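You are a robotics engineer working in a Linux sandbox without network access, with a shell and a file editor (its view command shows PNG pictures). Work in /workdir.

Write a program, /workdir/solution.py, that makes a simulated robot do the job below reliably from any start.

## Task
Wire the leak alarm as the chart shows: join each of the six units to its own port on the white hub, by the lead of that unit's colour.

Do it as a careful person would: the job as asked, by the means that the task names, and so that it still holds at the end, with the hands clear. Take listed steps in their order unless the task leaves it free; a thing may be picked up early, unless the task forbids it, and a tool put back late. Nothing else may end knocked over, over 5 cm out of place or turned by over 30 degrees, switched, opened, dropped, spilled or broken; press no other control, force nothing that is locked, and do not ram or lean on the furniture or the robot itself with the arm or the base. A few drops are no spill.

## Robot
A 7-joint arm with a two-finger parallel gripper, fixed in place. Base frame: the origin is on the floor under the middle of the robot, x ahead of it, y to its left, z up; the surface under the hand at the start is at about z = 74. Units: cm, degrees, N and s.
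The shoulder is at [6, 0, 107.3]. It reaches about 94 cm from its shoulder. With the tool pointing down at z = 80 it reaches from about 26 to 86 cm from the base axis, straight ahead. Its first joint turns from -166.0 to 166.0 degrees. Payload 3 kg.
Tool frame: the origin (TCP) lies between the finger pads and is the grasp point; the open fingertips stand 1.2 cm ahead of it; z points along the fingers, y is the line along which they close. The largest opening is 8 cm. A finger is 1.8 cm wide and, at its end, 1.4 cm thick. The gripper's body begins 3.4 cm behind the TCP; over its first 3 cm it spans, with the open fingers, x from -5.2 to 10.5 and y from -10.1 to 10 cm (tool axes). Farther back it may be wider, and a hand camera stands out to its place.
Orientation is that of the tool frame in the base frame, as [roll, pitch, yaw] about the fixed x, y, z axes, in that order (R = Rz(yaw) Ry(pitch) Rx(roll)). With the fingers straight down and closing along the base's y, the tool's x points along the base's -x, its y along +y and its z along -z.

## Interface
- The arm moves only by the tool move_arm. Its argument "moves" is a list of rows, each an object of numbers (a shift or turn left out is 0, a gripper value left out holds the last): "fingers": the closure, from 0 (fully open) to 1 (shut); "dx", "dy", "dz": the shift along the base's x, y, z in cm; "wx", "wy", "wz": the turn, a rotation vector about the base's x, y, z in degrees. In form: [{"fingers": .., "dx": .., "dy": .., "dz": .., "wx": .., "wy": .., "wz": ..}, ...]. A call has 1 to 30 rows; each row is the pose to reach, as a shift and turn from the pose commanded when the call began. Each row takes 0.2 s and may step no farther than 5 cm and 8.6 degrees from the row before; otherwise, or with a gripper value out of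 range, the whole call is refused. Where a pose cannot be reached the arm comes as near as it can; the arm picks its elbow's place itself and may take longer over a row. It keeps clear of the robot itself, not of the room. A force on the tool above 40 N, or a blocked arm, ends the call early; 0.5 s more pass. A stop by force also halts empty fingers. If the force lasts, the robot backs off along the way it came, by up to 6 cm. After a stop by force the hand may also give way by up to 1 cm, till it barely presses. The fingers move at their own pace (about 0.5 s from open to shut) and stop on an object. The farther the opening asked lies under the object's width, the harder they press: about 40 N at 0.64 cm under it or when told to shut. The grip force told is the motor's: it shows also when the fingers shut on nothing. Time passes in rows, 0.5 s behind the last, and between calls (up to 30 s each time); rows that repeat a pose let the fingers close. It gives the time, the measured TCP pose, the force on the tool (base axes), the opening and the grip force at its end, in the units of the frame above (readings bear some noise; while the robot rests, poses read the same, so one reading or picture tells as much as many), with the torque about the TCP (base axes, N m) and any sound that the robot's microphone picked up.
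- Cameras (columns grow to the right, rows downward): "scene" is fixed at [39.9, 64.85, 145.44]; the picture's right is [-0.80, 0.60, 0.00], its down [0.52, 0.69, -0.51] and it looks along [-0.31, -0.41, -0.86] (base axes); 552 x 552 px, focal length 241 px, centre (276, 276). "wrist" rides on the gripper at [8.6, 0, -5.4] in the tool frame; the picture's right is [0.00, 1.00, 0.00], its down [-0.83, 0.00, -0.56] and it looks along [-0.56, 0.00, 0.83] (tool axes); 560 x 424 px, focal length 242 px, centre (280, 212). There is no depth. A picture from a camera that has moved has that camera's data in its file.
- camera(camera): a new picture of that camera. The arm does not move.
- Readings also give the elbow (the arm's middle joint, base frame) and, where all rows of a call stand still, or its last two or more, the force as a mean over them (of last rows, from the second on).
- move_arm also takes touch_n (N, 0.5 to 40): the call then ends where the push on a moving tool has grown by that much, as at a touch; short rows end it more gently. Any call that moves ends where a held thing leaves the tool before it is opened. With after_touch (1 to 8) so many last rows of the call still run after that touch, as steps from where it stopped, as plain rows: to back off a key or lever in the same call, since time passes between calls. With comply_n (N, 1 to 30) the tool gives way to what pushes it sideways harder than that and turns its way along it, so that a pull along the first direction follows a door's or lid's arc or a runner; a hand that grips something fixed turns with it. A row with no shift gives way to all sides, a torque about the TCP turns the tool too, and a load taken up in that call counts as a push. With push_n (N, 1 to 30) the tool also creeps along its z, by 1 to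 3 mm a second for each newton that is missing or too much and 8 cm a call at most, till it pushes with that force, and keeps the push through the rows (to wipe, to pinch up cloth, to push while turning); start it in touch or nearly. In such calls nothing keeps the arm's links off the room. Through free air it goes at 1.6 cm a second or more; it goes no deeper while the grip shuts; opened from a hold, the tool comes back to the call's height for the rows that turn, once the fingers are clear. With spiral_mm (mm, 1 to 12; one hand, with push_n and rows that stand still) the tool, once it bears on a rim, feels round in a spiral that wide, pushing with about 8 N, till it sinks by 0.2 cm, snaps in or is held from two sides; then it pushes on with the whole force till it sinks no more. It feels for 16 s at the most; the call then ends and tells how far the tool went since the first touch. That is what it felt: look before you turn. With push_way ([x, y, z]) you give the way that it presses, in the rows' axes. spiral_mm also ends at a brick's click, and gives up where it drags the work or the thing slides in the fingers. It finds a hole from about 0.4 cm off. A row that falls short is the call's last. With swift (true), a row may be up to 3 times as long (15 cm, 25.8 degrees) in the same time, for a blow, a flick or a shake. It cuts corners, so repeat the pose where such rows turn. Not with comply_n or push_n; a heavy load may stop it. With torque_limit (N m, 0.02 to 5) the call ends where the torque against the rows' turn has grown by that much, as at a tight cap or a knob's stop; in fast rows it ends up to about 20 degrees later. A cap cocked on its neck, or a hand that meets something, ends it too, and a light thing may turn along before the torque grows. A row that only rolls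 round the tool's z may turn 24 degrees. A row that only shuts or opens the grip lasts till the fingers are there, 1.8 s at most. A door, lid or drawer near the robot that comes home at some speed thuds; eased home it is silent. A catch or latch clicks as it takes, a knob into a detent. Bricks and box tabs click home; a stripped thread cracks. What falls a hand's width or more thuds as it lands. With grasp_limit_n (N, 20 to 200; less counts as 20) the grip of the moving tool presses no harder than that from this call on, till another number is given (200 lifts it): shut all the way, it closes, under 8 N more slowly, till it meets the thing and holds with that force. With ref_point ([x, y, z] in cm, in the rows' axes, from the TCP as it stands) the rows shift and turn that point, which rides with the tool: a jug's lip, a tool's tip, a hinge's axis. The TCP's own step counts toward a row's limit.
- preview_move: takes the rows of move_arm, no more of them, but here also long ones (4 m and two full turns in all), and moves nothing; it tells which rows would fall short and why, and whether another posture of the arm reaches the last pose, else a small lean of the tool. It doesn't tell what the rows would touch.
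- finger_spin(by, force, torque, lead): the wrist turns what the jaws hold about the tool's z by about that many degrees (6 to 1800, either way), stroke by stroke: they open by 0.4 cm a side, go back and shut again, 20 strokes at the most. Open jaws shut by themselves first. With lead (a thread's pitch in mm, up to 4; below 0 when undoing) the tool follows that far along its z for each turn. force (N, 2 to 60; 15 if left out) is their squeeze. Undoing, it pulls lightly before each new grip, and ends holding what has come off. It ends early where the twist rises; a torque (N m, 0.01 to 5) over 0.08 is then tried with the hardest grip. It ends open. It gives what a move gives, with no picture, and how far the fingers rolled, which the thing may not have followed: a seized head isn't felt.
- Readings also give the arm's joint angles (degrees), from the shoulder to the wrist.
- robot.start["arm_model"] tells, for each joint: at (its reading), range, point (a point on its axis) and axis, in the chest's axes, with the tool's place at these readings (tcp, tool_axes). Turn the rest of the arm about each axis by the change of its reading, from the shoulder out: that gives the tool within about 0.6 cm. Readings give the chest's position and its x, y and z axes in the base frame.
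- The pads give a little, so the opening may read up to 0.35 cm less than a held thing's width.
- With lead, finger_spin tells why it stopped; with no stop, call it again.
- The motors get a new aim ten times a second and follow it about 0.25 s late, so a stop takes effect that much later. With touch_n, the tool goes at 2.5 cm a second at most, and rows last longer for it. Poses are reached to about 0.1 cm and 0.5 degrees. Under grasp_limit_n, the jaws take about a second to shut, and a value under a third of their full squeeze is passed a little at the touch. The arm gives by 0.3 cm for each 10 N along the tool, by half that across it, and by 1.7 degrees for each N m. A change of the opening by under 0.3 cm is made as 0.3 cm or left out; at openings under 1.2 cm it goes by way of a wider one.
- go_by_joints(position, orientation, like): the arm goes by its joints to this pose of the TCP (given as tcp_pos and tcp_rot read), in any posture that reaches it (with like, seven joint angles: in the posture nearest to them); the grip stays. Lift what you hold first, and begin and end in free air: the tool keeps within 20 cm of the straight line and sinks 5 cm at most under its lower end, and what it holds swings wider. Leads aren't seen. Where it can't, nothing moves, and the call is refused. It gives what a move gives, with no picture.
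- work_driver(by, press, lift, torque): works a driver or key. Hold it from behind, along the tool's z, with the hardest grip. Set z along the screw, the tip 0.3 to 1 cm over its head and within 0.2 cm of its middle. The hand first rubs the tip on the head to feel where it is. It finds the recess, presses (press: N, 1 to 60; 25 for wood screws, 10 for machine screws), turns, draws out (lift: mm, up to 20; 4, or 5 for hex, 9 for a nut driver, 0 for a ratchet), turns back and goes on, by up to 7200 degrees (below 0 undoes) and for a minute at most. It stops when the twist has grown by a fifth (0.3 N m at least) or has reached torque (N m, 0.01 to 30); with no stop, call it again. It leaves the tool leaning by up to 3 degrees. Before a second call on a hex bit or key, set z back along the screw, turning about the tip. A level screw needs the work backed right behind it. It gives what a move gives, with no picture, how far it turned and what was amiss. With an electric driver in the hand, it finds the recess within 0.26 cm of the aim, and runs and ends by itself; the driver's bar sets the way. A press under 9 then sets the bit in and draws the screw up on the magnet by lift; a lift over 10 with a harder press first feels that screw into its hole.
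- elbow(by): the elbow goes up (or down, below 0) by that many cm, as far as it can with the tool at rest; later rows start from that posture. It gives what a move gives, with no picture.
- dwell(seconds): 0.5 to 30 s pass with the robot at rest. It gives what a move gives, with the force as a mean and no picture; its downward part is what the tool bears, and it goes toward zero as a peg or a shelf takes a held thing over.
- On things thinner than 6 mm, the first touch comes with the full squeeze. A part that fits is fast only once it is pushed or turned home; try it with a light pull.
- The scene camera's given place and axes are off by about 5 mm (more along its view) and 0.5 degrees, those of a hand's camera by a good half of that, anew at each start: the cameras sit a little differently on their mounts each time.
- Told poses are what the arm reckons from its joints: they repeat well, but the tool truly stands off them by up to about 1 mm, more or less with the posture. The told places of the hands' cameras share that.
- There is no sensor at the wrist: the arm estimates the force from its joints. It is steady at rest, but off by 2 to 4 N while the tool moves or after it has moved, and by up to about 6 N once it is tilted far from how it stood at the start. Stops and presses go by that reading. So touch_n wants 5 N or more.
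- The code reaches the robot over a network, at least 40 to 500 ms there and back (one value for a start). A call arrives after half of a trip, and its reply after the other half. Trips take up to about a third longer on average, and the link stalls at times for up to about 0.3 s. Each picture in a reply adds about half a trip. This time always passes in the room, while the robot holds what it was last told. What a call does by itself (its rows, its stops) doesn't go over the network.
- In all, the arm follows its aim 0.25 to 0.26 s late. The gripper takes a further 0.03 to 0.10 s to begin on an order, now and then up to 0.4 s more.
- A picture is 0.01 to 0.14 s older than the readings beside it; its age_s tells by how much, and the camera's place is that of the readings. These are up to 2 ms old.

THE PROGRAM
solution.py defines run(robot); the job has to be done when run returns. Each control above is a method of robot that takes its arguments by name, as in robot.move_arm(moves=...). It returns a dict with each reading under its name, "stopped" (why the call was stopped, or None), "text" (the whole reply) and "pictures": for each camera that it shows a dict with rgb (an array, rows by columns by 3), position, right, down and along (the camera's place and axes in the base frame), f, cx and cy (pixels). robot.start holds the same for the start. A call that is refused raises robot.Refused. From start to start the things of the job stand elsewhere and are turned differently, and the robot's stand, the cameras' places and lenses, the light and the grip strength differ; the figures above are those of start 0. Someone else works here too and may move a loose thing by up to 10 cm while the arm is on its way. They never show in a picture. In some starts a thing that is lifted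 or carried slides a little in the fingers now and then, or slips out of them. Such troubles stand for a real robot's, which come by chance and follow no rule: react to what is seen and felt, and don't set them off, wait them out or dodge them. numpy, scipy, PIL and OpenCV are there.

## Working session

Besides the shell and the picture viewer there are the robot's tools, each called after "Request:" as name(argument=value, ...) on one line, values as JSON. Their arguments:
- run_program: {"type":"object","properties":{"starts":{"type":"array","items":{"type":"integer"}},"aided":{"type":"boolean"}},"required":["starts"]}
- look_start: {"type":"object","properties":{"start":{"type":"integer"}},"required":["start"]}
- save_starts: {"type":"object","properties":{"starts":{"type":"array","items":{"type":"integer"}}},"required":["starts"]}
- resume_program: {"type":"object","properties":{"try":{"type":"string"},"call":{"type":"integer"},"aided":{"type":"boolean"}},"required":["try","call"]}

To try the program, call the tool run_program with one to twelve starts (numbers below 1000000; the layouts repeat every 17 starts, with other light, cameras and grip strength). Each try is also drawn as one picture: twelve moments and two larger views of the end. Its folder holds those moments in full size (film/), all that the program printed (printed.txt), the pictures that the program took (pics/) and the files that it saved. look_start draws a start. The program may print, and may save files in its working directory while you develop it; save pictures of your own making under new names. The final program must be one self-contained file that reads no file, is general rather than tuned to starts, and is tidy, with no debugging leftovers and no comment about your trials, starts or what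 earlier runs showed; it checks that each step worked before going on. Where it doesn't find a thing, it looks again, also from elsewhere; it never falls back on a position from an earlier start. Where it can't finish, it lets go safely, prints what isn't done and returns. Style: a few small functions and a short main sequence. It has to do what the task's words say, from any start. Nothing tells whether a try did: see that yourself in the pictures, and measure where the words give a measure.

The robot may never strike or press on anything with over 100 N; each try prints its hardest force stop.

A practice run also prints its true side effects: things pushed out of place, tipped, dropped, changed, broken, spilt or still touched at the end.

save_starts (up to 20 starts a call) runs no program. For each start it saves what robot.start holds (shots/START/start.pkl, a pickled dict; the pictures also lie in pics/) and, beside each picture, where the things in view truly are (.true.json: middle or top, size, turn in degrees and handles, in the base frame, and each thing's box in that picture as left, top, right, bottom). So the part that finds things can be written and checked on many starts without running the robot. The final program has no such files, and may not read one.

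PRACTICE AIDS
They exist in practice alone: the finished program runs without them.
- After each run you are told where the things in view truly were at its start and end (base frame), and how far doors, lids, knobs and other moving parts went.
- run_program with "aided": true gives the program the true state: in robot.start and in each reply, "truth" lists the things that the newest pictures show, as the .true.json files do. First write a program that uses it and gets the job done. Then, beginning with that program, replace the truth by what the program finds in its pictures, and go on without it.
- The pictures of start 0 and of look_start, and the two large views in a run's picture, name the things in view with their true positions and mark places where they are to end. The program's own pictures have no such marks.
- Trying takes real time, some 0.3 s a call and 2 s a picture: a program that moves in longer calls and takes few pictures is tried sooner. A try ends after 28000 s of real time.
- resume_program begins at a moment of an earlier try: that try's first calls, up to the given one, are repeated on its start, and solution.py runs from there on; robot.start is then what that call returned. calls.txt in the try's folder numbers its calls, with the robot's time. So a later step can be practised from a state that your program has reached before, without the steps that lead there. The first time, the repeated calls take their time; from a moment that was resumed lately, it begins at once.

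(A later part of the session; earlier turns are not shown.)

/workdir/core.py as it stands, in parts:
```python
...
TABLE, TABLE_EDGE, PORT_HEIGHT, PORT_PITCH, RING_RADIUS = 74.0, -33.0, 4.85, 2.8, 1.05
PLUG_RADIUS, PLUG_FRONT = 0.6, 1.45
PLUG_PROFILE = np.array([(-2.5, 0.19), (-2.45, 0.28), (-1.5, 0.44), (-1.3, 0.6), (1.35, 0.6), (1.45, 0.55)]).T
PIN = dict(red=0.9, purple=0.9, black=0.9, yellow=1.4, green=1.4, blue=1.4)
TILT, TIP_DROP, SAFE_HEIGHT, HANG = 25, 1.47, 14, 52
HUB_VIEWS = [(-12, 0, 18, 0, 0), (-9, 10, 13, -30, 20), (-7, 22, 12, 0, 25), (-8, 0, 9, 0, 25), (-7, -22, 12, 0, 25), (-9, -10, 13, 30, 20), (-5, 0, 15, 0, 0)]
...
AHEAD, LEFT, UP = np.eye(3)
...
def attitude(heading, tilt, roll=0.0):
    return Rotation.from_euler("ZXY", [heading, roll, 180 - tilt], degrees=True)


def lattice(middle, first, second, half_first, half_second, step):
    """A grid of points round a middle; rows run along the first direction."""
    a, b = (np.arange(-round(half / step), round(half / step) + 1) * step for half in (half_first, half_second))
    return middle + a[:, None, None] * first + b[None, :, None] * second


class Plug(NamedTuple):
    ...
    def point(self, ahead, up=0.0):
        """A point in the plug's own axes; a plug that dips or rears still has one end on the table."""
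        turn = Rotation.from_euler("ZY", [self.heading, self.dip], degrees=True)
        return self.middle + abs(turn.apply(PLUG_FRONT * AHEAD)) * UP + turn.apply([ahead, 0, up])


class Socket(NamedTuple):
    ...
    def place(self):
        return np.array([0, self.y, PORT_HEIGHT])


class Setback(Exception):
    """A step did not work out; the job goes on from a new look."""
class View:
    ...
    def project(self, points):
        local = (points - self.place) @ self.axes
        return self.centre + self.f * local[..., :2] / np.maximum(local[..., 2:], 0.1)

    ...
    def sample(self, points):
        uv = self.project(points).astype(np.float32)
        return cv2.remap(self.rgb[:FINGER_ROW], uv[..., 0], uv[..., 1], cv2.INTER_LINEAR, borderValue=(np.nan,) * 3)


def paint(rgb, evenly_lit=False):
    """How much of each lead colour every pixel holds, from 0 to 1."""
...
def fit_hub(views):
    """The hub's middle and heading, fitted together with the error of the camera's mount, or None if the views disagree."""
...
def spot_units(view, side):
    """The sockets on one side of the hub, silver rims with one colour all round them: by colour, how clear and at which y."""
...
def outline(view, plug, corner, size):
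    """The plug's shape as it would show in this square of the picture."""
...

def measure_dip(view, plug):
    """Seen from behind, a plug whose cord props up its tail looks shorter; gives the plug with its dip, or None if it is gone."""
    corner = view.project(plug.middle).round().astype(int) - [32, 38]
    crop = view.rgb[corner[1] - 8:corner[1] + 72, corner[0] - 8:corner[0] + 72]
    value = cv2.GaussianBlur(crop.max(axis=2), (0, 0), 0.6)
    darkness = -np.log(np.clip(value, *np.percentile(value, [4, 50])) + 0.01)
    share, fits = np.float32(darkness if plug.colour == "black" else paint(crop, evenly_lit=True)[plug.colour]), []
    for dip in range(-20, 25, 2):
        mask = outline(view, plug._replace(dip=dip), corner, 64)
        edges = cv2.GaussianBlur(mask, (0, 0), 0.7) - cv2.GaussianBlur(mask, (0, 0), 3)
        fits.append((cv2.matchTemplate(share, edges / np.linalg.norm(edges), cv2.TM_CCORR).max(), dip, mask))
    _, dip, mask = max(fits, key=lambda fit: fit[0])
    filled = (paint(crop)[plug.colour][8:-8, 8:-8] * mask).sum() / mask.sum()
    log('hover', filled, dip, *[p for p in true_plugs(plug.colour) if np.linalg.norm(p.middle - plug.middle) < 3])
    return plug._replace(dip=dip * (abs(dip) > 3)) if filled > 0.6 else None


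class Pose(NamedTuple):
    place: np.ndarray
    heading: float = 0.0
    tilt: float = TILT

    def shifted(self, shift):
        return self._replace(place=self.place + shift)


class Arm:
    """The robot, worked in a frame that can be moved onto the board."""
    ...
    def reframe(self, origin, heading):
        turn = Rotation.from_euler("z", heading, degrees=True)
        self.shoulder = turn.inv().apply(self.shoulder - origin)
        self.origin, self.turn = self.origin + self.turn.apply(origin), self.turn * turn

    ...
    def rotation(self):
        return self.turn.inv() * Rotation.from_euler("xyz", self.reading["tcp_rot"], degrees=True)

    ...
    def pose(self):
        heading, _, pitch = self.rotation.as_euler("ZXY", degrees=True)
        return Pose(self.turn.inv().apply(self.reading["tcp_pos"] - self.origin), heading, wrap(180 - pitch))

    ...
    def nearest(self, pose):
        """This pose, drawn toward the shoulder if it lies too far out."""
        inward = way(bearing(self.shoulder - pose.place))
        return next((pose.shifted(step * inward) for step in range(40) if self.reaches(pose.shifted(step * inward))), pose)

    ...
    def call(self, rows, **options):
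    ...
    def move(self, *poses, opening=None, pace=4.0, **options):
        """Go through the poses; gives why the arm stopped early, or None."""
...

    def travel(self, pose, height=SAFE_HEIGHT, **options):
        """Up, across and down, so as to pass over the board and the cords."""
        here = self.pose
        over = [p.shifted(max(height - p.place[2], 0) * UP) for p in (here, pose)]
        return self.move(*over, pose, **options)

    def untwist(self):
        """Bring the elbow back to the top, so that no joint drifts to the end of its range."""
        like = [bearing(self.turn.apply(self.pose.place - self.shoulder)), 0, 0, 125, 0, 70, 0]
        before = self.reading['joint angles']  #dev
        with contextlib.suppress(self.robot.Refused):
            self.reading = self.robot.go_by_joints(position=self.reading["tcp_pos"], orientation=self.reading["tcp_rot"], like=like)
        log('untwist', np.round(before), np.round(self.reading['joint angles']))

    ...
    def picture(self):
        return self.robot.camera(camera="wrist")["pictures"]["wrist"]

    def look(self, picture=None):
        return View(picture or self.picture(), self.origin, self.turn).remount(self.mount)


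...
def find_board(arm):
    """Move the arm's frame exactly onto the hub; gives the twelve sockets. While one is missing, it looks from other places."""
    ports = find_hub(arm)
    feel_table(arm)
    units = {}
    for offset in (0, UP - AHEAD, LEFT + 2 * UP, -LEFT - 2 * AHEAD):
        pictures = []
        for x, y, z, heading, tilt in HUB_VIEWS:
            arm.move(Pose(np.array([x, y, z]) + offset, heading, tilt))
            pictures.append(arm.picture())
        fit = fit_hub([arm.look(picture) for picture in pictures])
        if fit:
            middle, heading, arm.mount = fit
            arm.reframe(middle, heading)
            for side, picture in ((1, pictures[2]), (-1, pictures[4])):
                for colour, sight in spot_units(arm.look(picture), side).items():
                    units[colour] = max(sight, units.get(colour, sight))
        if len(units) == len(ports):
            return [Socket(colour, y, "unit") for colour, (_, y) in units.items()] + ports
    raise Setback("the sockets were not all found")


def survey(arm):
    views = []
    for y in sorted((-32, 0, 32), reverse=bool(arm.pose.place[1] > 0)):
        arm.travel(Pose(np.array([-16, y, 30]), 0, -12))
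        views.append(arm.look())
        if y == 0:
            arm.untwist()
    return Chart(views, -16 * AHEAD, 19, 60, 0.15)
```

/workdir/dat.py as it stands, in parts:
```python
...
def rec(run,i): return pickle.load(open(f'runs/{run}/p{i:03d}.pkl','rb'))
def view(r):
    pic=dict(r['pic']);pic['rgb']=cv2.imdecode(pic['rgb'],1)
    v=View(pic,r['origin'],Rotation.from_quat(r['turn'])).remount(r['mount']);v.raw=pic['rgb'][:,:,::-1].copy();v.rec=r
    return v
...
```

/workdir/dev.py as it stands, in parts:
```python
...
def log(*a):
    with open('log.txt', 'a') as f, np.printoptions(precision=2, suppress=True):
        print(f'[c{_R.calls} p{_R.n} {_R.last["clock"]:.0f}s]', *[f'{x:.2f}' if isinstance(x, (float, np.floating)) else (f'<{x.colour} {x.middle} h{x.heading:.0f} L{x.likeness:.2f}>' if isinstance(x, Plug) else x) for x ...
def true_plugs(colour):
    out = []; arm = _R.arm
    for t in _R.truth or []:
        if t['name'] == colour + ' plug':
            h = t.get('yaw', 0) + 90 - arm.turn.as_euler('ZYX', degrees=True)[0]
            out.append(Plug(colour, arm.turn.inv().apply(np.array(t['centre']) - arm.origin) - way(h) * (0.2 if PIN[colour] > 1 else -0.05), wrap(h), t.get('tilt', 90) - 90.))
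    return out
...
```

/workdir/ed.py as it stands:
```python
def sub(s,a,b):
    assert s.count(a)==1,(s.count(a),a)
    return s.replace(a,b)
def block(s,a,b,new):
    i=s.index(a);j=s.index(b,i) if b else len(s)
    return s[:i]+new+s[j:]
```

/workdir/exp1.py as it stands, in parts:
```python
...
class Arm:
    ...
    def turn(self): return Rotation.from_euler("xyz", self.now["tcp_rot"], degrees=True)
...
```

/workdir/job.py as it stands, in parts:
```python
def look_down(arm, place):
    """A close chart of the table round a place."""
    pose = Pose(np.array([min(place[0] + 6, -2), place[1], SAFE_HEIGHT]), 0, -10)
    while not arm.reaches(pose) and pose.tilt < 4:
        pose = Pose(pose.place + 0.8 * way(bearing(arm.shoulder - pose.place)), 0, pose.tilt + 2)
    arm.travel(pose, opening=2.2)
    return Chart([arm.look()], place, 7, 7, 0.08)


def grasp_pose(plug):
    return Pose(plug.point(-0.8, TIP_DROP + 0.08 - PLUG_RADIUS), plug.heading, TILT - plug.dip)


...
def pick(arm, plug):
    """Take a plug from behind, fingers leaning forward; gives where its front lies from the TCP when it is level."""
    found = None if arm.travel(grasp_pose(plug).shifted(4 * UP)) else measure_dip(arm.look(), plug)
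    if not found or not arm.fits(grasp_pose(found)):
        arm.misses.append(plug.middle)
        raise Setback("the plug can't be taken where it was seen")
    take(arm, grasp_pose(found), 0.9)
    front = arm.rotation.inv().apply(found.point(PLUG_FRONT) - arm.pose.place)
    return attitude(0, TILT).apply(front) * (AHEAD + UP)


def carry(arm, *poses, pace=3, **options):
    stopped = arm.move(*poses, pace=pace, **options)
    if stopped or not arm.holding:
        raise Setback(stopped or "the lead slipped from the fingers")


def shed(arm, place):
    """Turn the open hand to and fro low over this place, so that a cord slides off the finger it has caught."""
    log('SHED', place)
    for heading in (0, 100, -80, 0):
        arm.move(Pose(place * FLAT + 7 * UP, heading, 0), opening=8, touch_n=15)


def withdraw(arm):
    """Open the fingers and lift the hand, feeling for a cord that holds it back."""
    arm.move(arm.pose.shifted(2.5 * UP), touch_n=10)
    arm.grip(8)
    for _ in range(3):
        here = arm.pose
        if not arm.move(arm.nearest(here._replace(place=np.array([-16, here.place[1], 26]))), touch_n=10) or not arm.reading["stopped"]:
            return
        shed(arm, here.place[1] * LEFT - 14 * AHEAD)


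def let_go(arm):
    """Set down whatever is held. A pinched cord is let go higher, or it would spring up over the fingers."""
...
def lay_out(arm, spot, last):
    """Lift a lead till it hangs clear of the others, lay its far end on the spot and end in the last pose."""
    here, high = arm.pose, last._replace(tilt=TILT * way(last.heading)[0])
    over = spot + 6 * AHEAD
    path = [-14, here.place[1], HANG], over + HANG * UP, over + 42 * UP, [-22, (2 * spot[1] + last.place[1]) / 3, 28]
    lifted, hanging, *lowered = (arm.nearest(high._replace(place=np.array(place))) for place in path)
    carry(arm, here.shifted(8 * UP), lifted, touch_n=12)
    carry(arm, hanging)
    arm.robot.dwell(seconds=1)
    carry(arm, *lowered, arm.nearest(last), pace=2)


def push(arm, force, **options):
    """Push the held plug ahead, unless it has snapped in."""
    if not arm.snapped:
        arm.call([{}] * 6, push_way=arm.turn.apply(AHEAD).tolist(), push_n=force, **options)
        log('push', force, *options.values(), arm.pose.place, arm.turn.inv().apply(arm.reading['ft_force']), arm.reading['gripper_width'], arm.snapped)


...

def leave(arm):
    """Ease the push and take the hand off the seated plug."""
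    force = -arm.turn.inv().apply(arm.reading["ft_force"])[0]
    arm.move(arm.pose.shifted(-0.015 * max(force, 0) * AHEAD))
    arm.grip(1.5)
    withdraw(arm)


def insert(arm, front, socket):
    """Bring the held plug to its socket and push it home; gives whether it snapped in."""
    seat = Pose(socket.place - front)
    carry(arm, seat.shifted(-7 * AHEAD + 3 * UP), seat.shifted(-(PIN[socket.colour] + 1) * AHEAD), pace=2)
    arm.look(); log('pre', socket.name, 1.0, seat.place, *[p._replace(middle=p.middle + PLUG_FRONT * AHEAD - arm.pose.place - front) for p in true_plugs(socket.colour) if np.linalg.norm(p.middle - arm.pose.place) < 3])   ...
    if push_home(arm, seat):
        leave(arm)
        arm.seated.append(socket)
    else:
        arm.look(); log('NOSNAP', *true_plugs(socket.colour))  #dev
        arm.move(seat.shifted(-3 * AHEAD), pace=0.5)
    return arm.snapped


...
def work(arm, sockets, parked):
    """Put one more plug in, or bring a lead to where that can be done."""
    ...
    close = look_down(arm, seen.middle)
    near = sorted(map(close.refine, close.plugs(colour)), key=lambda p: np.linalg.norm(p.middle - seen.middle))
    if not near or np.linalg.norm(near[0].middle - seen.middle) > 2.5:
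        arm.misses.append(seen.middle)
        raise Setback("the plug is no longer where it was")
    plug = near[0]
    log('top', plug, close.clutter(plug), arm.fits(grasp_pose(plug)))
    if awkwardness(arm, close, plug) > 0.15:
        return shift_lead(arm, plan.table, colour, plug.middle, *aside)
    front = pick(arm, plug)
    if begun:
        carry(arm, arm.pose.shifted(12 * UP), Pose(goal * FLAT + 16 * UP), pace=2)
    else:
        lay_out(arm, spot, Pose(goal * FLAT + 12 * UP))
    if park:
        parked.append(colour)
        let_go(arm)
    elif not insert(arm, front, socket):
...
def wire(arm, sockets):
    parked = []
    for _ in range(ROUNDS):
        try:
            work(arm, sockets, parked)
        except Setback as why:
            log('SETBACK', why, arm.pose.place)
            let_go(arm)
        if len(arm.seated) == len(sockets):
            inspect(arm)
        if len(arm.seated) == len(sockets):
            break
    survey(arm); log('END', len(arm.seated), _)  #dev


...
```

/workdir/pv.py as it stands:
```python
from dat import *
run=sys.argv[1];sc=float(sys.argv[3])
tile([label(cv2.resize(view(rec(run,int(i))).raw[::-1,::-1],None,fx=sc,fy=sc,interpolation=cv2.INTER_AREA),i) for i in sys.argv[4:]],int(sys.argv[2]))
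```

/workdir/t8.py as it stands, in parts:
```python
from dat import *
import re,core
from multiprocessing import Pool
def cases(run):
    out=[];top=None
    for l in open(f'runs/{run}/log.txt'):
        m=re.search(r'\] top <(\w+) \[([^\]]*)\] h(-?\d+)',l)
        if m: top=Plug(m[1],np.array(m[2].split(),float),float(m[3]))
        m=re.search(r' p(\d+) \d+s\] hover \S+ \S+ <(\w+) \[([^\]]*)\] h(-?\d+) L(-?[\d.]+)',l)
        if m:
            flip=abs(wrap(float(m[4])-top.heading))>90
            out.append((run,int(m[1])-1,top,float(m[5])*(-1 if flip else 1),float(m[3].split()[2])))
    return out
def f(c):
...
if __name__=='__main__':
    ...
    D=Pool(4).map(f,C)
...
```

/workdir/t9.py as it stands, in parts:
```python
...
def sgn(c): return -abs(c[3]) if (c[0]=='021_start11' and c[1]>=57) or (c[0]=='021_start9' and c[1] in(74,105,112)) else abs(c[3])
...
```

```bash
cd /workdir && python pv.py 021_start35 3 0.8 99 101 111 125 127 132; cp v/a.png v/b.png; python pv.py 021_start0 3 0.8 23 24 27 28 29 30; grep -E "^\[c(9[89]|10[0-9]|11[0-9]) " runs/021_start0/log.txt | cut -c1-150
```

```text
[c99 p26 278s] NEXT red unit <red [-6.4 -0.3  0.6] h-60 L1.16> [-12.   -14.94] [-16.15  -4.35]
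[c101 p27 285s] top <red [-6.59 -0.24  0.6 ] h-62 L1.20> 0.85 False
[c103 p28 288s] SHIFT red [-6.59 -0.24  0.6 ] [-13.44  13.7    1.27] -60 0 14 [-16.15 -42.15   0.  ] [-21.4 -53.7   0. ]
[c107 p28 298s] take -0.05 0.18 39.70
[c118 p28 352s]   . travel heard: thud
```

View /workdir/v/b.png

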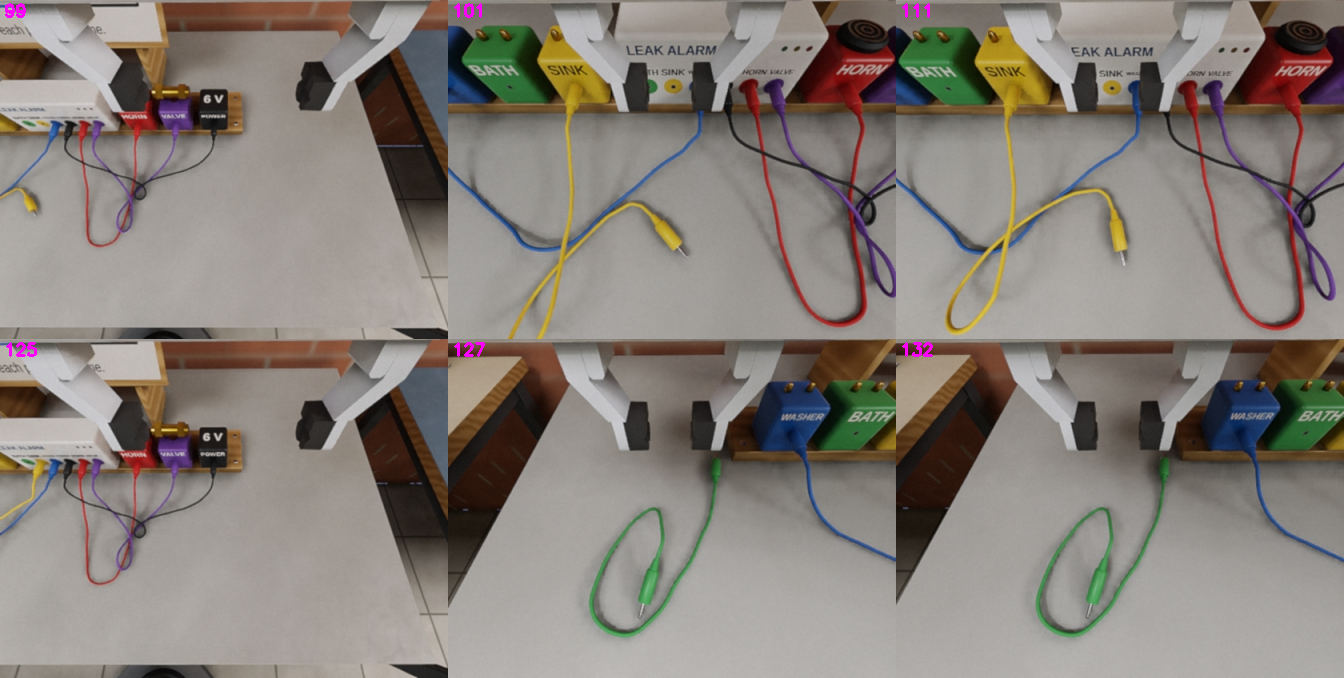

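View /workdir/v/a.png

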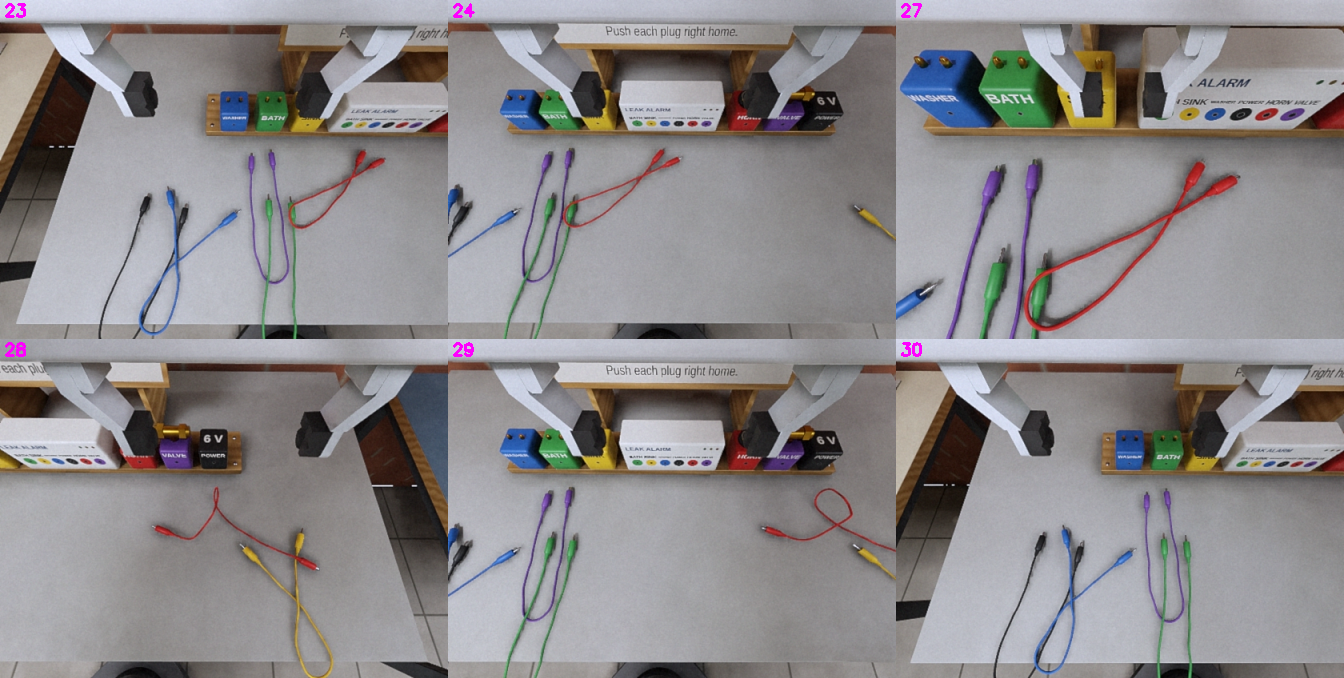

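```bash
cd /workdir && grep -n "range(-20" core.py; grep -n "def spot_units" -A 18 core.py | head -24; grep -n "untwist" core.py job.py
```

```text
321:    for dip in range(-20, 25, 2):
173:def spot_units(view, side):
174-    """The sockets on one side of the hub, silver rims with one colour all round them: by colour, how clear and at which y."""
175-    step = 0.04
176-    grid = lattice(PORT_HEIGHT * UP + 22.5 * side * LEFT, UP, LEFT, 1.4, 11.5, step)
177-    rgb = np.nan_to_num(view.sample(grid))
178-    radius = np.linalg.norm(lattice(0, UP, LEFT, 1, 1, step), axis=2)
179-    rim, near, around = ((radius > a) & (radius < b) for a, b in ((0.22, 0.4), (-1, 0.7), (0.55, 1)))
180-    match = cv2.filter2D(rgb.min(axis=2), -1, rim / rim.sum() - near / near.sum())
181-    match -= cv2.filter2D(rgb.max(axis=2), -1, (radius < 0.2) / (radius < 0.2).sum() - near / near.sum())
182-    found = {}
183-    for name, share in paint(rgb).items():
184-        score = match * (cv2.erode(share, around.astype(np.uint8)) > 0.4) * (abs(grid[..., 2] - PORT_HEIGHT) < 0.4)
185-        if score.max() > 0.03:
186-            found[name] = score.max(), grid[..., 1].flat[score.argmax()]
187-    return found
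188-
189-
190-class Chart:
191-    """The table seen from straight above, pieced together from views."""
core.py:427:    def untwist(self):
core.py:433:        log('untwist', np.round(before), np.round(self.reading['joint angles']))
core.py:464:    arm.untwist()
core.py:503:            arm.untwist()
```

```bash
cd /workdir && cp core.py core_v5.py && cp job.py job_v5.py && cat > e.py <<'EOF'
from ed import *
c=open('core.py').read(); j=open('job.py').read()
c=block(c,"def spot_units(","class Chart:",'''def spot_units(left, right):
    """The units' sockets: metal rims that mirror each other about the hub, each with one colour all round it."""
    step = 0.04
    radius = np.linalg.norm(lattice(0, UP, LEFT, 1, 1, step), axis=2)
    hole, rim, near, around = ((radius > a) & (radius < b) for a, b in ((-1, 0.2), (0.22, 0.4), (-1, 0.7), (0.55, 1)))
    grids = [lattice(PORT_HEIGHT * UP + 22.5 * outward, UP, outward, 1.4, 11.5, step) for outward in (LEFT, -LEFT)]
    faces = [np.nan_to_num(view.sample(grid)) for view, grid in zip((left, right), grids)]
    match = sum(cv2.filter2D(rgb.min(axis=2), -1, rim / rim.sum() - near / near.sum())
                - cv2.filter2D(rgb.max(axis=2), -1, hole / hole.sum() - near / near.sum()) for rgb in faces)
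    sights = []
    for grid, rgb in zip(grids, faces):
        for colour, share in paint(rgb).items():
            score = match * (cv2.erode(share, around.astype(np.uint8)) > 0.4) * (abs(grid[..., 2] - PORT_HEIGHT) < 0.4)
            sights.append((score.max(), Socket(colour, grid[..., 1].flat[score.argmax()], "unit")))
    log('units', *[f'{s.colour} {s.y:.2f} {score:.2f}' for score, s in sorted(sights) if score > 0.02])
    return list({socket.colour: socket for score, socket in sorted(sights) if score > 0.1}.values())


''')
c=block(c,"    units = {}\n    for offset","def survey(arm):",'''    for offset in (0, UP - AHEAD, LEFT + 2 * UP, -LEFT - 2 * AHEAD):
        pictures = []
        for x, y, z, heading, tilt in HUB_VIEWS:
            arm.move(Pose(np.array([x, y, z]) + offset, heading, tilt))
            pictures.append(arm.picture())
        fit = fit_hub([arm.look(picture) for picture in pictures])
        if fit:
            middle, heading, arm.mount = fit
            arm.reframe(middle, heading)
            units = spot_units(arm.look(pictures[2]), arm.look(pictures[4]))
            if len(units) == len(ports):
                return units + ports
    raise Setback("the sockets were not all found")


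''')
c=block(c,"def measure_dip(","class Pose(",'''def measure_dip(view, plug):
    """Its cord may tip a plug either way, which shows from behind; gives the plug with its dip, or None if it is gone."""
    corner = view.project(plug.middle).round().astype(int) - [40, 46]
    crop = view.rgb[corner[1] - 5:corner[1] + 85, corner[0] - 5:corner[0] + 85]
    value = cv2.GaussianBlur(crop.max(axis=2), (0, 0), 0.6)
    darkness = -np.log(np.clip(value, *np.percentile(value, [3, 50])) + 0.01)
    share, fits = np.float32(darkness if plug.colour == "black" else paint(crop, evenly_lit=True)[plug.colour]), []
    trust = 1 - 0.015 * np.arange(-5, 6)[:, None]**2
    for dip in range(-20, 25):
        mask = outline(view, plug._replace(dip=dip), corner, 80)
        edges = cv2.GaussianBlur(mask, (0, 0), 0.7) - cv2.GaussianBlur(mask, (0, 0), 3)
        fits.append(((trust * cv2.matchTemplate(share, edges / np.linalg.norm(edges), cv2.TM_CCORR)).max(), dip, mask))
    _, dip, mask = max(fits, key=lambda fit: fit[0])
    filled = (paint(crop)[plug.colour][5:-5, 5:-5] * mask).sum() / mask.sum()
    log('hover', filled, dip, *[p for p in true_plugs(plug.colour) if np.linalg.norm(p.middle - plug.middle) < 3])
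    return plug._replace(dip=dip * (abs(dip) > 2)) if filled > 0.6 else None


''')
c=block(c,"    def travel(self","    def untwist(",'''    def travel(self, pose, **options):
        """Up, across and down, so as to pass over the board and the cords; once more if a joint runs to its end."""
        for _ in range(2):
            over = [p.shifted(max(SAFE_HEIGHT - p.place[2], 0) * UP) for p in (self.pose, pose)]
            stopped = self.move(*over, pose, **options)
            if stopped != "out of reach" or self.pose.place[2] < 10:
                break
            self.untwist()
        return stopped

''')
c=sub(c,'''        views.append(arm.look())
        if y == 0:
            arm.untwist()
''','''        views.append(arm.look())
''')
c=sub(c,"PLUG_RADIUS, PLUG_FRONT = 0.6, 1.45","PLUG_RADIUS, PLUG_FRONT, PLUG_GRIP = 0.6, 1.45, -0.8")
c=sub(c,"TILT, TIP_DROP, SAFE_HEIGHT, HANG = 25, 1.47, 14, 52","TILT, MOST_TILT, TIP_DROP, SAFE_HEIGHT, HANG = 25, 31, 1.47, 14, 52")

j=sub(j,"    arm.travel(pose, opening=2.2)\n    return Chart","    arm.travel(pose, opening=2.2)\n    arm.untwist()\n    return Chart")
j=sub(j,"Pose(plug.point(-0.8, TIP_DROP + 0.08 - PLUG_RADIUS), plug.heading, TILT - plug.dip)","Pose(plug.point(PLUG_GRIP, TIP_DROP + 0.08 - PLUG_RADIUS), plug.heading, min(TILT - plug.dip, MOST_TILT))")
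j=sub(j,'''gives where its front lies from the TCP when it is level."""''','''gives where its gripped part and its tip will lie from the TCP."""''')
j=sub(j,'''    front = arm.rotation.inv().apply(found.point(PLUG_FRONT) - arm.pose.place)
    return attitude(0, TILT).apply(front) * (AHEAD + UP)
''','''    points = np.array([found.point(PLUG_GRIP), found.point(PLUG_FRONT + PIN[plug.colour])])
    return (attitude(0, TILT) * arm.rotation.inv()).apply(points - arm.pose.place) * (AHEAD + UP)
''')
j=sub(j,'''place=np.array([-16, here.place[1], 26]))), touch_n=10) or not arm.reading["stopped"]:
            return
        shed(arm, here.place[1] * LEFT - 14 * AHEAD)
''','''place=np.array([-16, here.place[1], 26]))), touch_n=10) or not arm.reading["stopped"]:
            return arm.untwist()
        shed(arm, here.place[1] * LEFT - 14 * AHEAD)
''')
j=sub(j,"    carry(arm, *lowered, arm.nearest(last), pace=2)\n","    carry(arm, *lowered, arm.nearest(last), pace=2)\n    arm.untwist()\n")
j=block(j,"def push(arm","def leave(arm)",'''def push(arm, force, shift=np.zeros(3), **options):
    """Push the held plug ahead, unless it has snapped in."""
    if not arm.snapped:
        rows = [dict(zip(("dx", "dy", "dz"), arm.turn.apply(part * shift).tolist())) for part in np.linspace(0, 1, 6)]
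        arm.call(rows, push_way=arm.turn.apply(AHEAD).tolist(), push_n=force, **options)
        log('push', force, *options.values(), arm.pose.place, arm.turn.inv().apply(arm.reading['ft_force']), arm.reading['gripper_width'], arm.snapped)


def push_home(arm, mouth, seat):
    """From where the pin meets the socket to where the plug is home: feel for the hole, set the plug level, push."""
    arm.snapped = False
    arm.move(mouth.shifted((seat.place[0] - mouth.place[0] + 0.3) * AHEAD), touch_n=7, pace=0.2)
    log('touch', arm.pose.place - seat.place)
    if arm.pose.place[0] < mouth.place[0] + 0.25:
        push(arm, 12, spiral_mm=5)
    askew = (seat.place - arm.pose.place) * (LEFT + UP)
    push(arm, 15, askew - np.clip(askew, -0.12, 0.12))
    if arm.pose.place[0] > mouth.place[0] + 0.15:
        push(arm, 30)
        push(arm, 30, comply_n=3)
        push(arm, 30, spiral_mm=3)
    return arm.snapped


''')
j=block(j,"def insert(arm","        leave(arm)\n        arm.seated",'''def insert(arm, held, socket):
    """Bring the held plug to its socket and push it home; gives whether it snapped in."""
    seat, mouth = Pose(socket.place - held[0] - (PLUG_FRONT - PLUG_GRIP) * AHEAD), Pose(socket.place - held[1])
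    carry(arm, seat.shifted(-7 * AHEAD + 3 * UP), mouth.shifted(-AHEAD), pace=2)
    arm.look(); log('pre', socket.name, 1.0, seat.place, *[p._replace(middle=p.middle + PLUG_GRIP * AHEAD - arm.pose.place - held[0]) for p in true_plugs(socket.colour) if np.linalg.norm(p.middle - arm.pose.place) < 3])  #dev
    if push_home(arm, mouth, seat):
''')
j=sub(j,"    front = pick(arm, plug)","    held = pick(arm, plug)")
j=sub(j,"insert(arm, front, socket):","insert(arm, held, socket):")
j=sub(j,"colour, plug.middle, *aside)","colour, plug.point(PLUG_FRONT), *aside)")
j=sub(j,"log('SETBACK', why, arm.pose.place)","log('SETBACK', why, arm.pose.place, arm.reading['ft_force'])")
open('core.py','w').write(c); open('job.py','w').write(j)
EOF
python e.py && cat > t10.py <<'EOF'
from dat import *
import core,os
for d in sorted(glob.glob('runs/01[0-9]_*')+glob.glob('runs/02*')):
    run=d[5:]
    if not os.path.exists(d+'/p011.pkl'): continue
    R=[rec(run,i) for i in range(12)];idx=[i for i,r in enumerate(R) if r['tag'].startswith('find_board')]
    if len(idx)!=7: continue
    last=R[idx[-1]+1];V=[]
    for i in (idx[2],idx[4]):
        r=dict(R[i]);r.update(origin=last['origin'],turn=last['turn'],mount=last['mount']);V.append(view(r))
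    got=[];core.log=lambda *a:got.extend(a[1:])
    U=spot_units(*V);print(run,len(U),'err',np.round([min(abs(abs(u.y)-np.array([15,22.5,30]))) for u in U],2).max(),'|',got[:len(got)-5])
EOF
python t10.py; python t8.py | head -1
```

```text
010_start0 6 err 0.04 | ['black -29.98 1.09']
010_start1 6 err 0.02 | ['black -29.98 1.11']
010_start13 6 err 0.02 | ['black -29.98 1.15']
010_start2 6 err 0.06 | ['black -30.06 1.17']
017_start0 6 err 0.02 | ['black -30.02 1.14']
017_start13 6 err 0.04 | ['black -30.02 1.16']
017_start2 6 err 0.02 | ['black -30.02 1.21']
017_start3 6 err 0.02 | ['black -30.02 0.97']
017_start5 6 err 0.06 | ['black -30.06 1.15']
017_start7 6 err 0.06 | ['black -30.06 1.04']
018_start0 6 err 0.02 | ['black -29.98 1.12']
018_start12 6 err 0.02 | ['black -30.02 1.13']
018_start13 6 err 0.02 | ['black -30.02 1.15']
018_start4 6 err 0.1 | ['black -29.90 1.16']
018_start5 6 err 0.02 | ['black -30.02 1.14']
018_start6 6 err 0.02 | ['black -30.02 0.99']
021_start0 6 err 0.04 | ['black -29.98 1.11']
021_start10 6 err 0.06 | ['black -29.94 1.11']
021_start11 6 err 0.02 | ['black -29.98 1.02']
021_start25 6 err 2.9 | ['black -27.10 0.11']
021_start35 6 err 0.06 | ['black -30.06 1.08']
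021_start9 6 err 0.02 | ['black -30.02 1.19']
176 mean 3.49 sd 6.96 (array([-3., -2., -1.,  0.,  1.,  2.,  3.,  4.,  5., 11., 12., 13., 15., 16., 17., 18., 19., 20., 21., 22., 23., 25., 26., 28.]), array([ 2,  9, 21, 52, 35,  9,  7,  8,  3,  3,  2,  2,  2,  1,  4,  4,  2,  2,  1,  1,  3,  1,  1,  1]))
```

```bash
cd /workdir && cat > e.py <<'EOF'
from ed import *
c=open('core.py').read()
c=sub(c,"(cv2.erode(share, around.astype(np.uint8)) > 0.4)","(cv2.filter2D(share, -1, around / around.sum()) > 0.55)")
c=sub(c,"sorted(sights) if score > 0.1}","sorted(sights) if score > 0.45}")
open('core.py','w').write(c)
EOF
python e.py; python t10.py | cut -c1-130; python - <<'EOF'
from t9 import *
C=sum([cases(r[5:]) for r in sorted(glob.glob('runs/018_*')+glob.glob('runs/02[1-9]_*')) if glob.glob(r+'/log.txt')],[])
D=[f(c) for c in C];e=np.array([d[0]-sgn(c) for c,d in zip(C,D)]);print(np.unique(e,return_counts=True),min(d[1] for d in D))
EOF
```

```text
010_start0 6 err 0.04 | ['black 26.70 0.11', 'black -29.98 1.09']
010_start1 6 err 0.02 | ['black 25.98 0.08', 'black -29.98 1.11']
010_start13 6 err 0.02 | ['black 26.66 0.14', 'black -29.98 1.15']
010_start2 6 err 0.06 | ['black 26.66 0.07', 'black -30.06 1.17']
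017_start0 6 err 0.02 | ['black 26.74 0.09', 'black -30.02 1.14']
017_start13 6 err 0.04 | ['black 26.66 0.13', 'black -30.02 1.16']
017_start2 6 err 0.02 | ['black 26.62 0.09', 'black -30.02 1.21']
017_start3 6 err 0.02 | ['black 26.02 0.09', 'black -30.02 1.15']
017_start5 6 err 0.06 | ['black 26.10 0.10', 'black -30.06 1.15']
017_start7 6 err 0.06 | ['black 26.66 0.13', 'black -30.06 1.04']
018_start0 6 err 0.02 | ['black 26.66 0.10', 'black -29.98 1.12']
018_start12 6 err 0.02 | ['black 26.70 0.10', 'black -30.02 1.13']
018_start13 6 err 0.02 | ['black 26.62 0.13', 'black -30.02 1.15']
018_start4 6 err 0.1 | ['black 26.02 0.09', 'black -29.90 1.16']
018_start5 6 err 0.02 | ['black 26.06 0.10', 'black -30.02 1.14']
018_start6 6 err 0.02 | ['black 26.66 0.13', 'black -30.02 0.99']
021_start0 6 err 0.04 | ['black 26.62 0.09', 'black -29.98 1.11']
021_start10 6 err 0.06 | ['black 26.02 0.08', 'black -29.94 1.11']
021_start11 6 err 0.02 | ['black 26.70 0.10', 'black -29.98 1.02']
021_start25 6 err 0.02 | ['black 26.70 0.08', 'black -30.02 1.19']
021_start35 6 err 0.06 | ['black 26.70 0.12', 'black -30.06 1.08']
021_start9 6 err 0.02 | ['black 26.62 0.07', 'black -30.02 1.19']
(array([-3., -2., -1.,  0.,  1.,  2.,  3.,  4.]), array([ 7, 11, 31, 60, 41, 12,  7,  7])) 0.6895827
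```

```bash
cd /workdir && sed -i 's/dip \* (abs(dip) > 2)/dip * (abs(dip) > 3)/' core.py && cat frame.py && cat > rk.py <<'EOF'


PORTS = dict(green=7, yellow=4.2, blue=1.4, black=-1.4, red=-4.2, purple=-7)
UNITS = dict(blue=30, green=22.5, yellow=15, red=-15, purple=-22.5, black=-30)
def run(robot):
    arm = Arm(robot)
    arm.origin, arm.turn, arm.shoulder, arm.mount = np.array(ORIGIN), Rotation.from_quat(QUAT), np.array(SHOULDER), np.array(MOUNT)
    sockets = [Socket(c, y, 'unit') for c, y in UNITS.items()] + [Socket(c, y, 'port') for c, y in PORTS.items()]
    arm.seated = [s for s in sockets if s.colour in DONE or (s.colour in HALF and s.name == 'unit')]
    for _ in range(N):
        try:
            work(arm, sockets, [])
        except Setback as why:
            log('SETBACK', why, arm.pose.place, arm.reading['ft_force']); let_go(arm)
        if len(arm.seated) > 2 * len(DONE) + len(HALF): break
    log('END', len(arm.seated))
EOF
(cat core.py job.py; python frame.py 021_start11; echo "DONE=('red','green');HALF=('blue',);N=3"; cat rk.py dev.py) > solution.py; python -c "import solution"; sed -n '226,236p;646,655p' runs/021_start11/calls.txt | tr '\n' ';'
```

```text
from dat import *
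r=rec(sys.argv[1],12);print(f"\nORIGIN={r['origin'].tolist()};QUAT={r['turn'].tolist()};SHOULDER={r['shoulder'].tolist()};MOUNT={r['mount'].tolist()}")
226 641.9 s move_arm;227 652.1 s move_arm;228 654.7 s move_arm;229 654.9 s camera;230 658.0 s move_arm;231 658.2 s camera;232 659.5 s go_by_joints;233 662.4 s move_arm;234 662.6 s camera;235 668.4 s move_arm;236 668.6 s camera;646 1690.2 s move_arm;647 1699.5 s move_arm;648 1702.2 s move_arm;649 1702.5 s camera;650 1705.7 s move_arm;651 1706.0 s camera;652 1708.0 s go_by_joints;653 1710.9 s move_arm;654 1711.1 s camera;655 1716.8 s move_arm;
```

Request:
resume_program(try="021_start11", call=228, aided=true)

```text
start 11: the program ran to its end; ended at 713 s after 26 calls; force stops 0; side effects: none; picture: runs/022_start11/film.png
truly, at the start (base frame, cm): blue lead middle [32.7, 37.2, 74.2]; blue plug middle [38.7, 49.0, 74.6], turned -37.0 degrees; blue plug middle [42.3, 46.4, 74.6], turned -37.0 degrees; green lead middle [11.6, 55.8, 74.2]; green plug middle [23.3, 62.0, 74.6], turned -72.0 degrees; green plug middle [24.6, 57.8, 74.6], turned -72.0 degrees; yellow lead middle [57.4, 9.1, 74.4]; yellow plug middle [69.0, 15.9, 74.6], turned -65.0 degrees; yellow plug middle [69.9, 12.3, 74.6], turned -66.0 degrees; red lead middle [46.2, 22.5, 74.2]; red plug middle [52.2, 34.1, 74.6], turned -37.0 degrees; red plug middle [55.7, 31.4, 74.6], turned -37.0 degrees; purple lead middle [23.6, 43.4, 74.2]; purple plug middle [29.0, 55.3, 74.6], turned -34.0 degrees; purple plug middle [32.7, 52.8, 74.6], turned -34.0 degrees; black lead middle [59.5, 13.8, 74.2]
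truly, at the end (base frame, cm): blue lead middle [34.9, 50.5, 75.9]; blue plug middle [52.2, 47.1, 78.7], turned 135.0 degrees; blue plug middle [32.0, 67.3, 78.8], turned -45.0 degrees; green lead middle [35.0, 49.3, 75.6]; green plug middle [48.2, 51.1, 78.8], turned -45.0 degrees; green plug middle [37.3, 62.0, 78.8], turned -45.0 degrees; yellow lead middle [57.4, 9.1, 74.4]; yellow plug middle [69.0, 15.9, 74.6], turned -65.0 degrees; yellow plug middle [69.9, 12.3, 74.6], turned -66.0 degrees; red lead middle [52.5, 30.6, 75.8]; red plug middle [63.7, 35.4, 78.8], turned -45.0 degrees; red plug middle [56.0, 43.0, 78.8], turned -45.0 degrees; purple lead middle [5.3, 61.0, 74.4]; black lead middle [59.5, 13.8, 74.2]; black plug middle [62.0, 26.7, 74.6], turned -22.0 degrees; black plug middle [66.1, 25.0, 74.6], turned -22.0 degrees
```

Request:
resume_program(try="021_start11", call=648, aided=true)

```text
start 11: the program ran to its end; ended at 1801 s after 32 calls; force stops 0; side effects: none; picture: runs/023_start11/film.png
truly, at the start (base frame, cm): blue lead middle [32.7, 37.2, 74.2]; blue plug middle [38.7, 49.0, 74.6], turned -37.0 degrees; blue plug middle [42.3, 46.4, 74.6], turned -37.0 degrees; green lead middle [11.6, 55.8, 74.2]; green plug middle [23.3, 62.0, 74.6], turned -72.0 degrees; green plug middle [24.6, 57.8, 74.6], turned -72.0 degrees; yellow lead middle [57.4, 9.1, 74.4]; yellow plug middle [69.0, 15.9, 74.6], turned -65.0 degrees; yellow plug middle [69.9, 12.3, 74.6], turned -66.0 degrees; red lead middle [46.2, 22.5, 74.2]; red plug middle [52.2, 34.1, 74.6], turned -37.0 degrees; red plug middle [55.7, 31.4, 74.6], turned -37.0 degrees; purple lead middle [23.6, 43.4, 74.2]; purple plug middle [29.0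, 55.3, 74.6], turned -34.0 degrees; purple plug middle [32.7, 52.8, 74.6], turned -34.0 degrees; black lead middle [59.5, 13.8, 74.2]
truly, at the end (base frame, cm): blue lead middle [34.2, 51.5, 76.2]; blue plug middle [52.2, 47.1, 78.8], turned 135.0 degrees; blue plug middle [32.0, 67.3, 78.8], turned -45.0 degrees; green lead middle [43.5, 47.7, 81.5]; green plug middle [48.2, 51.1, 78.8], turned -45.0 degrees; green plug middle [37.3, 62.0, 78.8], turned -45.0 degrees; yellow lead middle [57.4, 9.1, 74.4]; yellow plug middle [69.0, 15.9, 74.6], turned -65.0 degrees; yellow plug middle [69.9, 12.3, 74.6], turned -66.0 degrees; red lead middle [52.5, 30.6, 75.8]; red plug middle [63.7, 35.4, 78.8], turned -45.0 degrees; red plug middle [56.0, 43.0, 78.8], turned -45.0 degrees; purple lead middle [5.3, 61.0, 74.4]; purple plug middle [17.7, 63.2, 74.6], turned -86.0 degrees; black lead middle [59.5, 13.8, 74.2]; black plug middle [62.0, 26.7, 74.6], turned -22.0 degrees
```

```bash
cd /workdir; for r in 022 023; do grep -v untwist runs/${r}_start11/log.txt | sed -E 's/np\.(float64|int64)//g; s/array//g; s/ +/ /g' | cut -c1-160; grep untwist runs/${r}_start11/log.txt | cut -c1-130; done
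```

```text
[c6 p3 663s] NEXT blue port <blue [-14.95 6.9 0.6 ] h-40 L1.11> [-12. 1.4] [-16.15 5.1 ]
[c9 p4 671s] top <blue [-14.93 6.79 0.6 ] h-42 L1.19> 0.00 True
[c11 p5 675s] hover 0.95 -9 <blue [-14.63 6.42 0.87] h137 L11.00>
[c14 p5 681s] take 0.02 1.09 24.00
[c17 p6 687s] pre port 1.00 [-2.24 1.4 5.8 ] <blue [ 0.46 -0.04 0.03] h179 L5.00>
[c18 p6 690s] touch [-0.83 -0.08 -0.28]
[c19 p6 692s] push 15 [-2.88 1.32 5.55] [-15. -4.22 0.3 ] 1.09 False
[c20 p6 694s] . push_home heard: snap
[c20 p6 694s] push 30 [-2.02 1.34 5.7 ] [-21.29 -4.43 4. ] 1.10 True
[c26 p6 712s] END 6
[c8 p3 671s] untwist [ 43.  26.   8. 111.  -3.  53.   8.] [ 50.  26.   1. 111.   1.  53.   5.]
[c26 p6 712s] untwist [ 30.  -8.  17. 149.   5.  14.  -3.] [ -4. -12.  53. 148.  26.  16. -18.]
[c6 p3 1711s] NEXT blue port <blue [-9.55 7.35 0.6 ] h30 L1.14> [-12. 1.4] [-16.15 5.1 ]
[c9 p4 1718s] top <blue [-9.83 7.1 0.6 ] h28 L1.15> 0.04 True
[c11 p5 1722s] hover 0.96 -12 <blue [-9.51 7.01 0.97] h149 L16.00>
[c14 p5 1728s] take 0.02 1.09 24.20
[c17 p6 1734s] pre port 1.00 [-2.37 1.4 5.82] <blue [ 0.35 -0.13 0.19] h135 L10.00>
[c18 p6 1737s] touch [-1.19 -0.04 -0.46]
[c19 p6 1754s] . push_home the tool went since the first touch: [0.55, 0.6, 0.59]
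[c19 p6 1754s] push 12 5 [-2.7 1.38 5.9 ] [ 0.42 -2.26 -1.2 ] 1.09 False
[c20 p6 1755s] push 15 [-2.58 1.38 5.89] [-14.85 -1.4 1.4 ] 1.09 False
[c21 p6 1757s] . push_home heard: snap
[c21 p6 1757s] push 30 [-1.95 1.36 5.77] [-27.02 -3.78 4.3 ] 1.10 True
[c26 p6 1771s] SHED [-14. 1.5 0. ]
[c32 p6 1800s] END 6
[c8 p3 1718s] untwist [ 72.  37. -25.  97.  18.  61.  -5.] [51. 34.  0. 97.  1. 59.  5.]
[c32 p6 1800s] untwist [ 58.  -1. -12. 131.  -0.  50.   1.] [ 58.  -1. -12. 131.  -0.  50.   1.]
```

View /workdir/runs/023_start11/film.png

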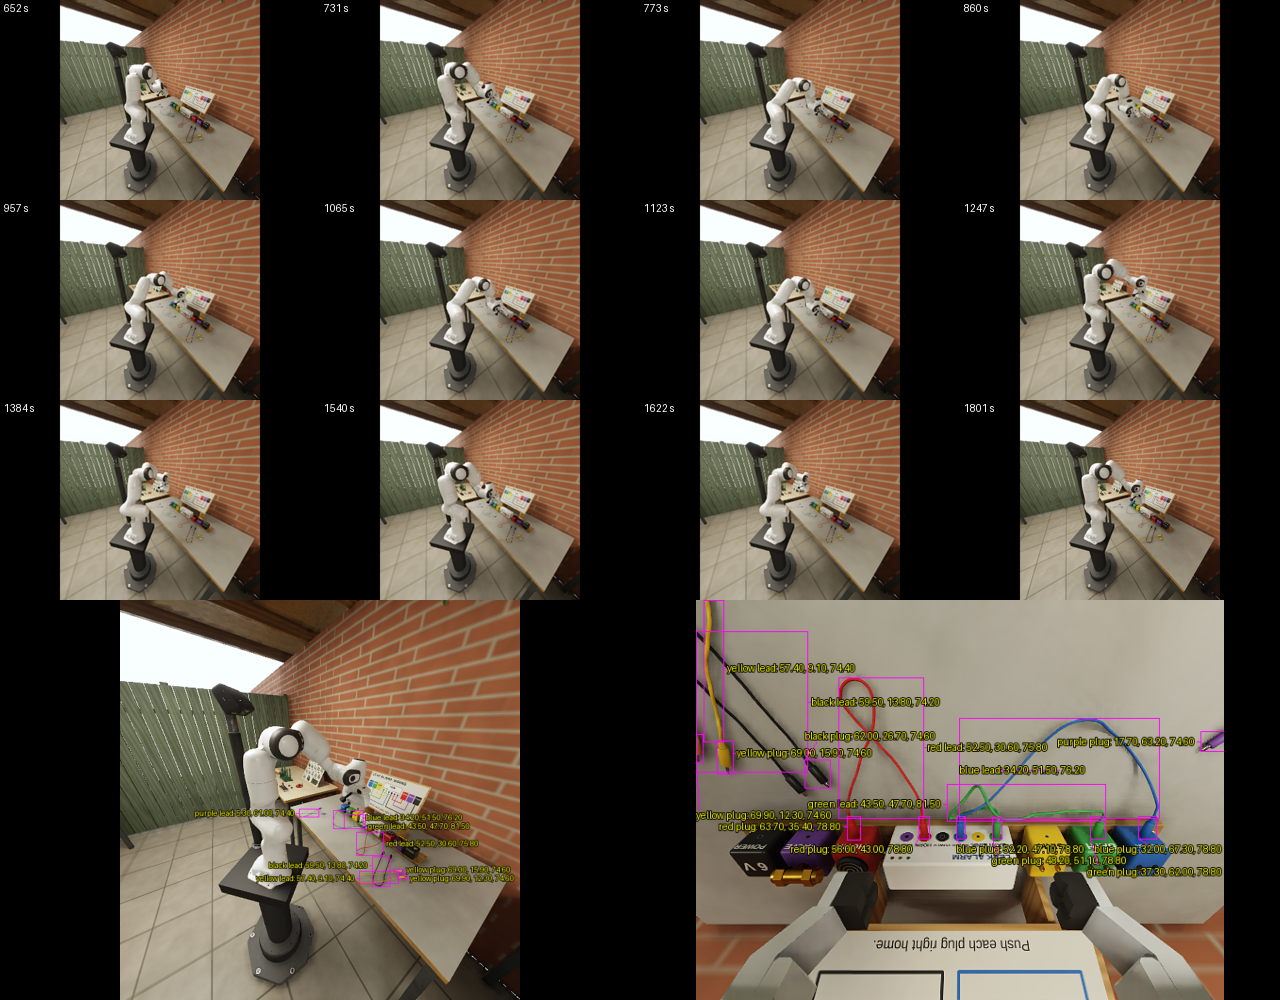

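```bash
cd /workdir && cat core.py job.py dev.py > solution.py && python -c "import solution" && cp core.py core_v6.py && cp job.py job_v6.py
```

```text
(no output)
```

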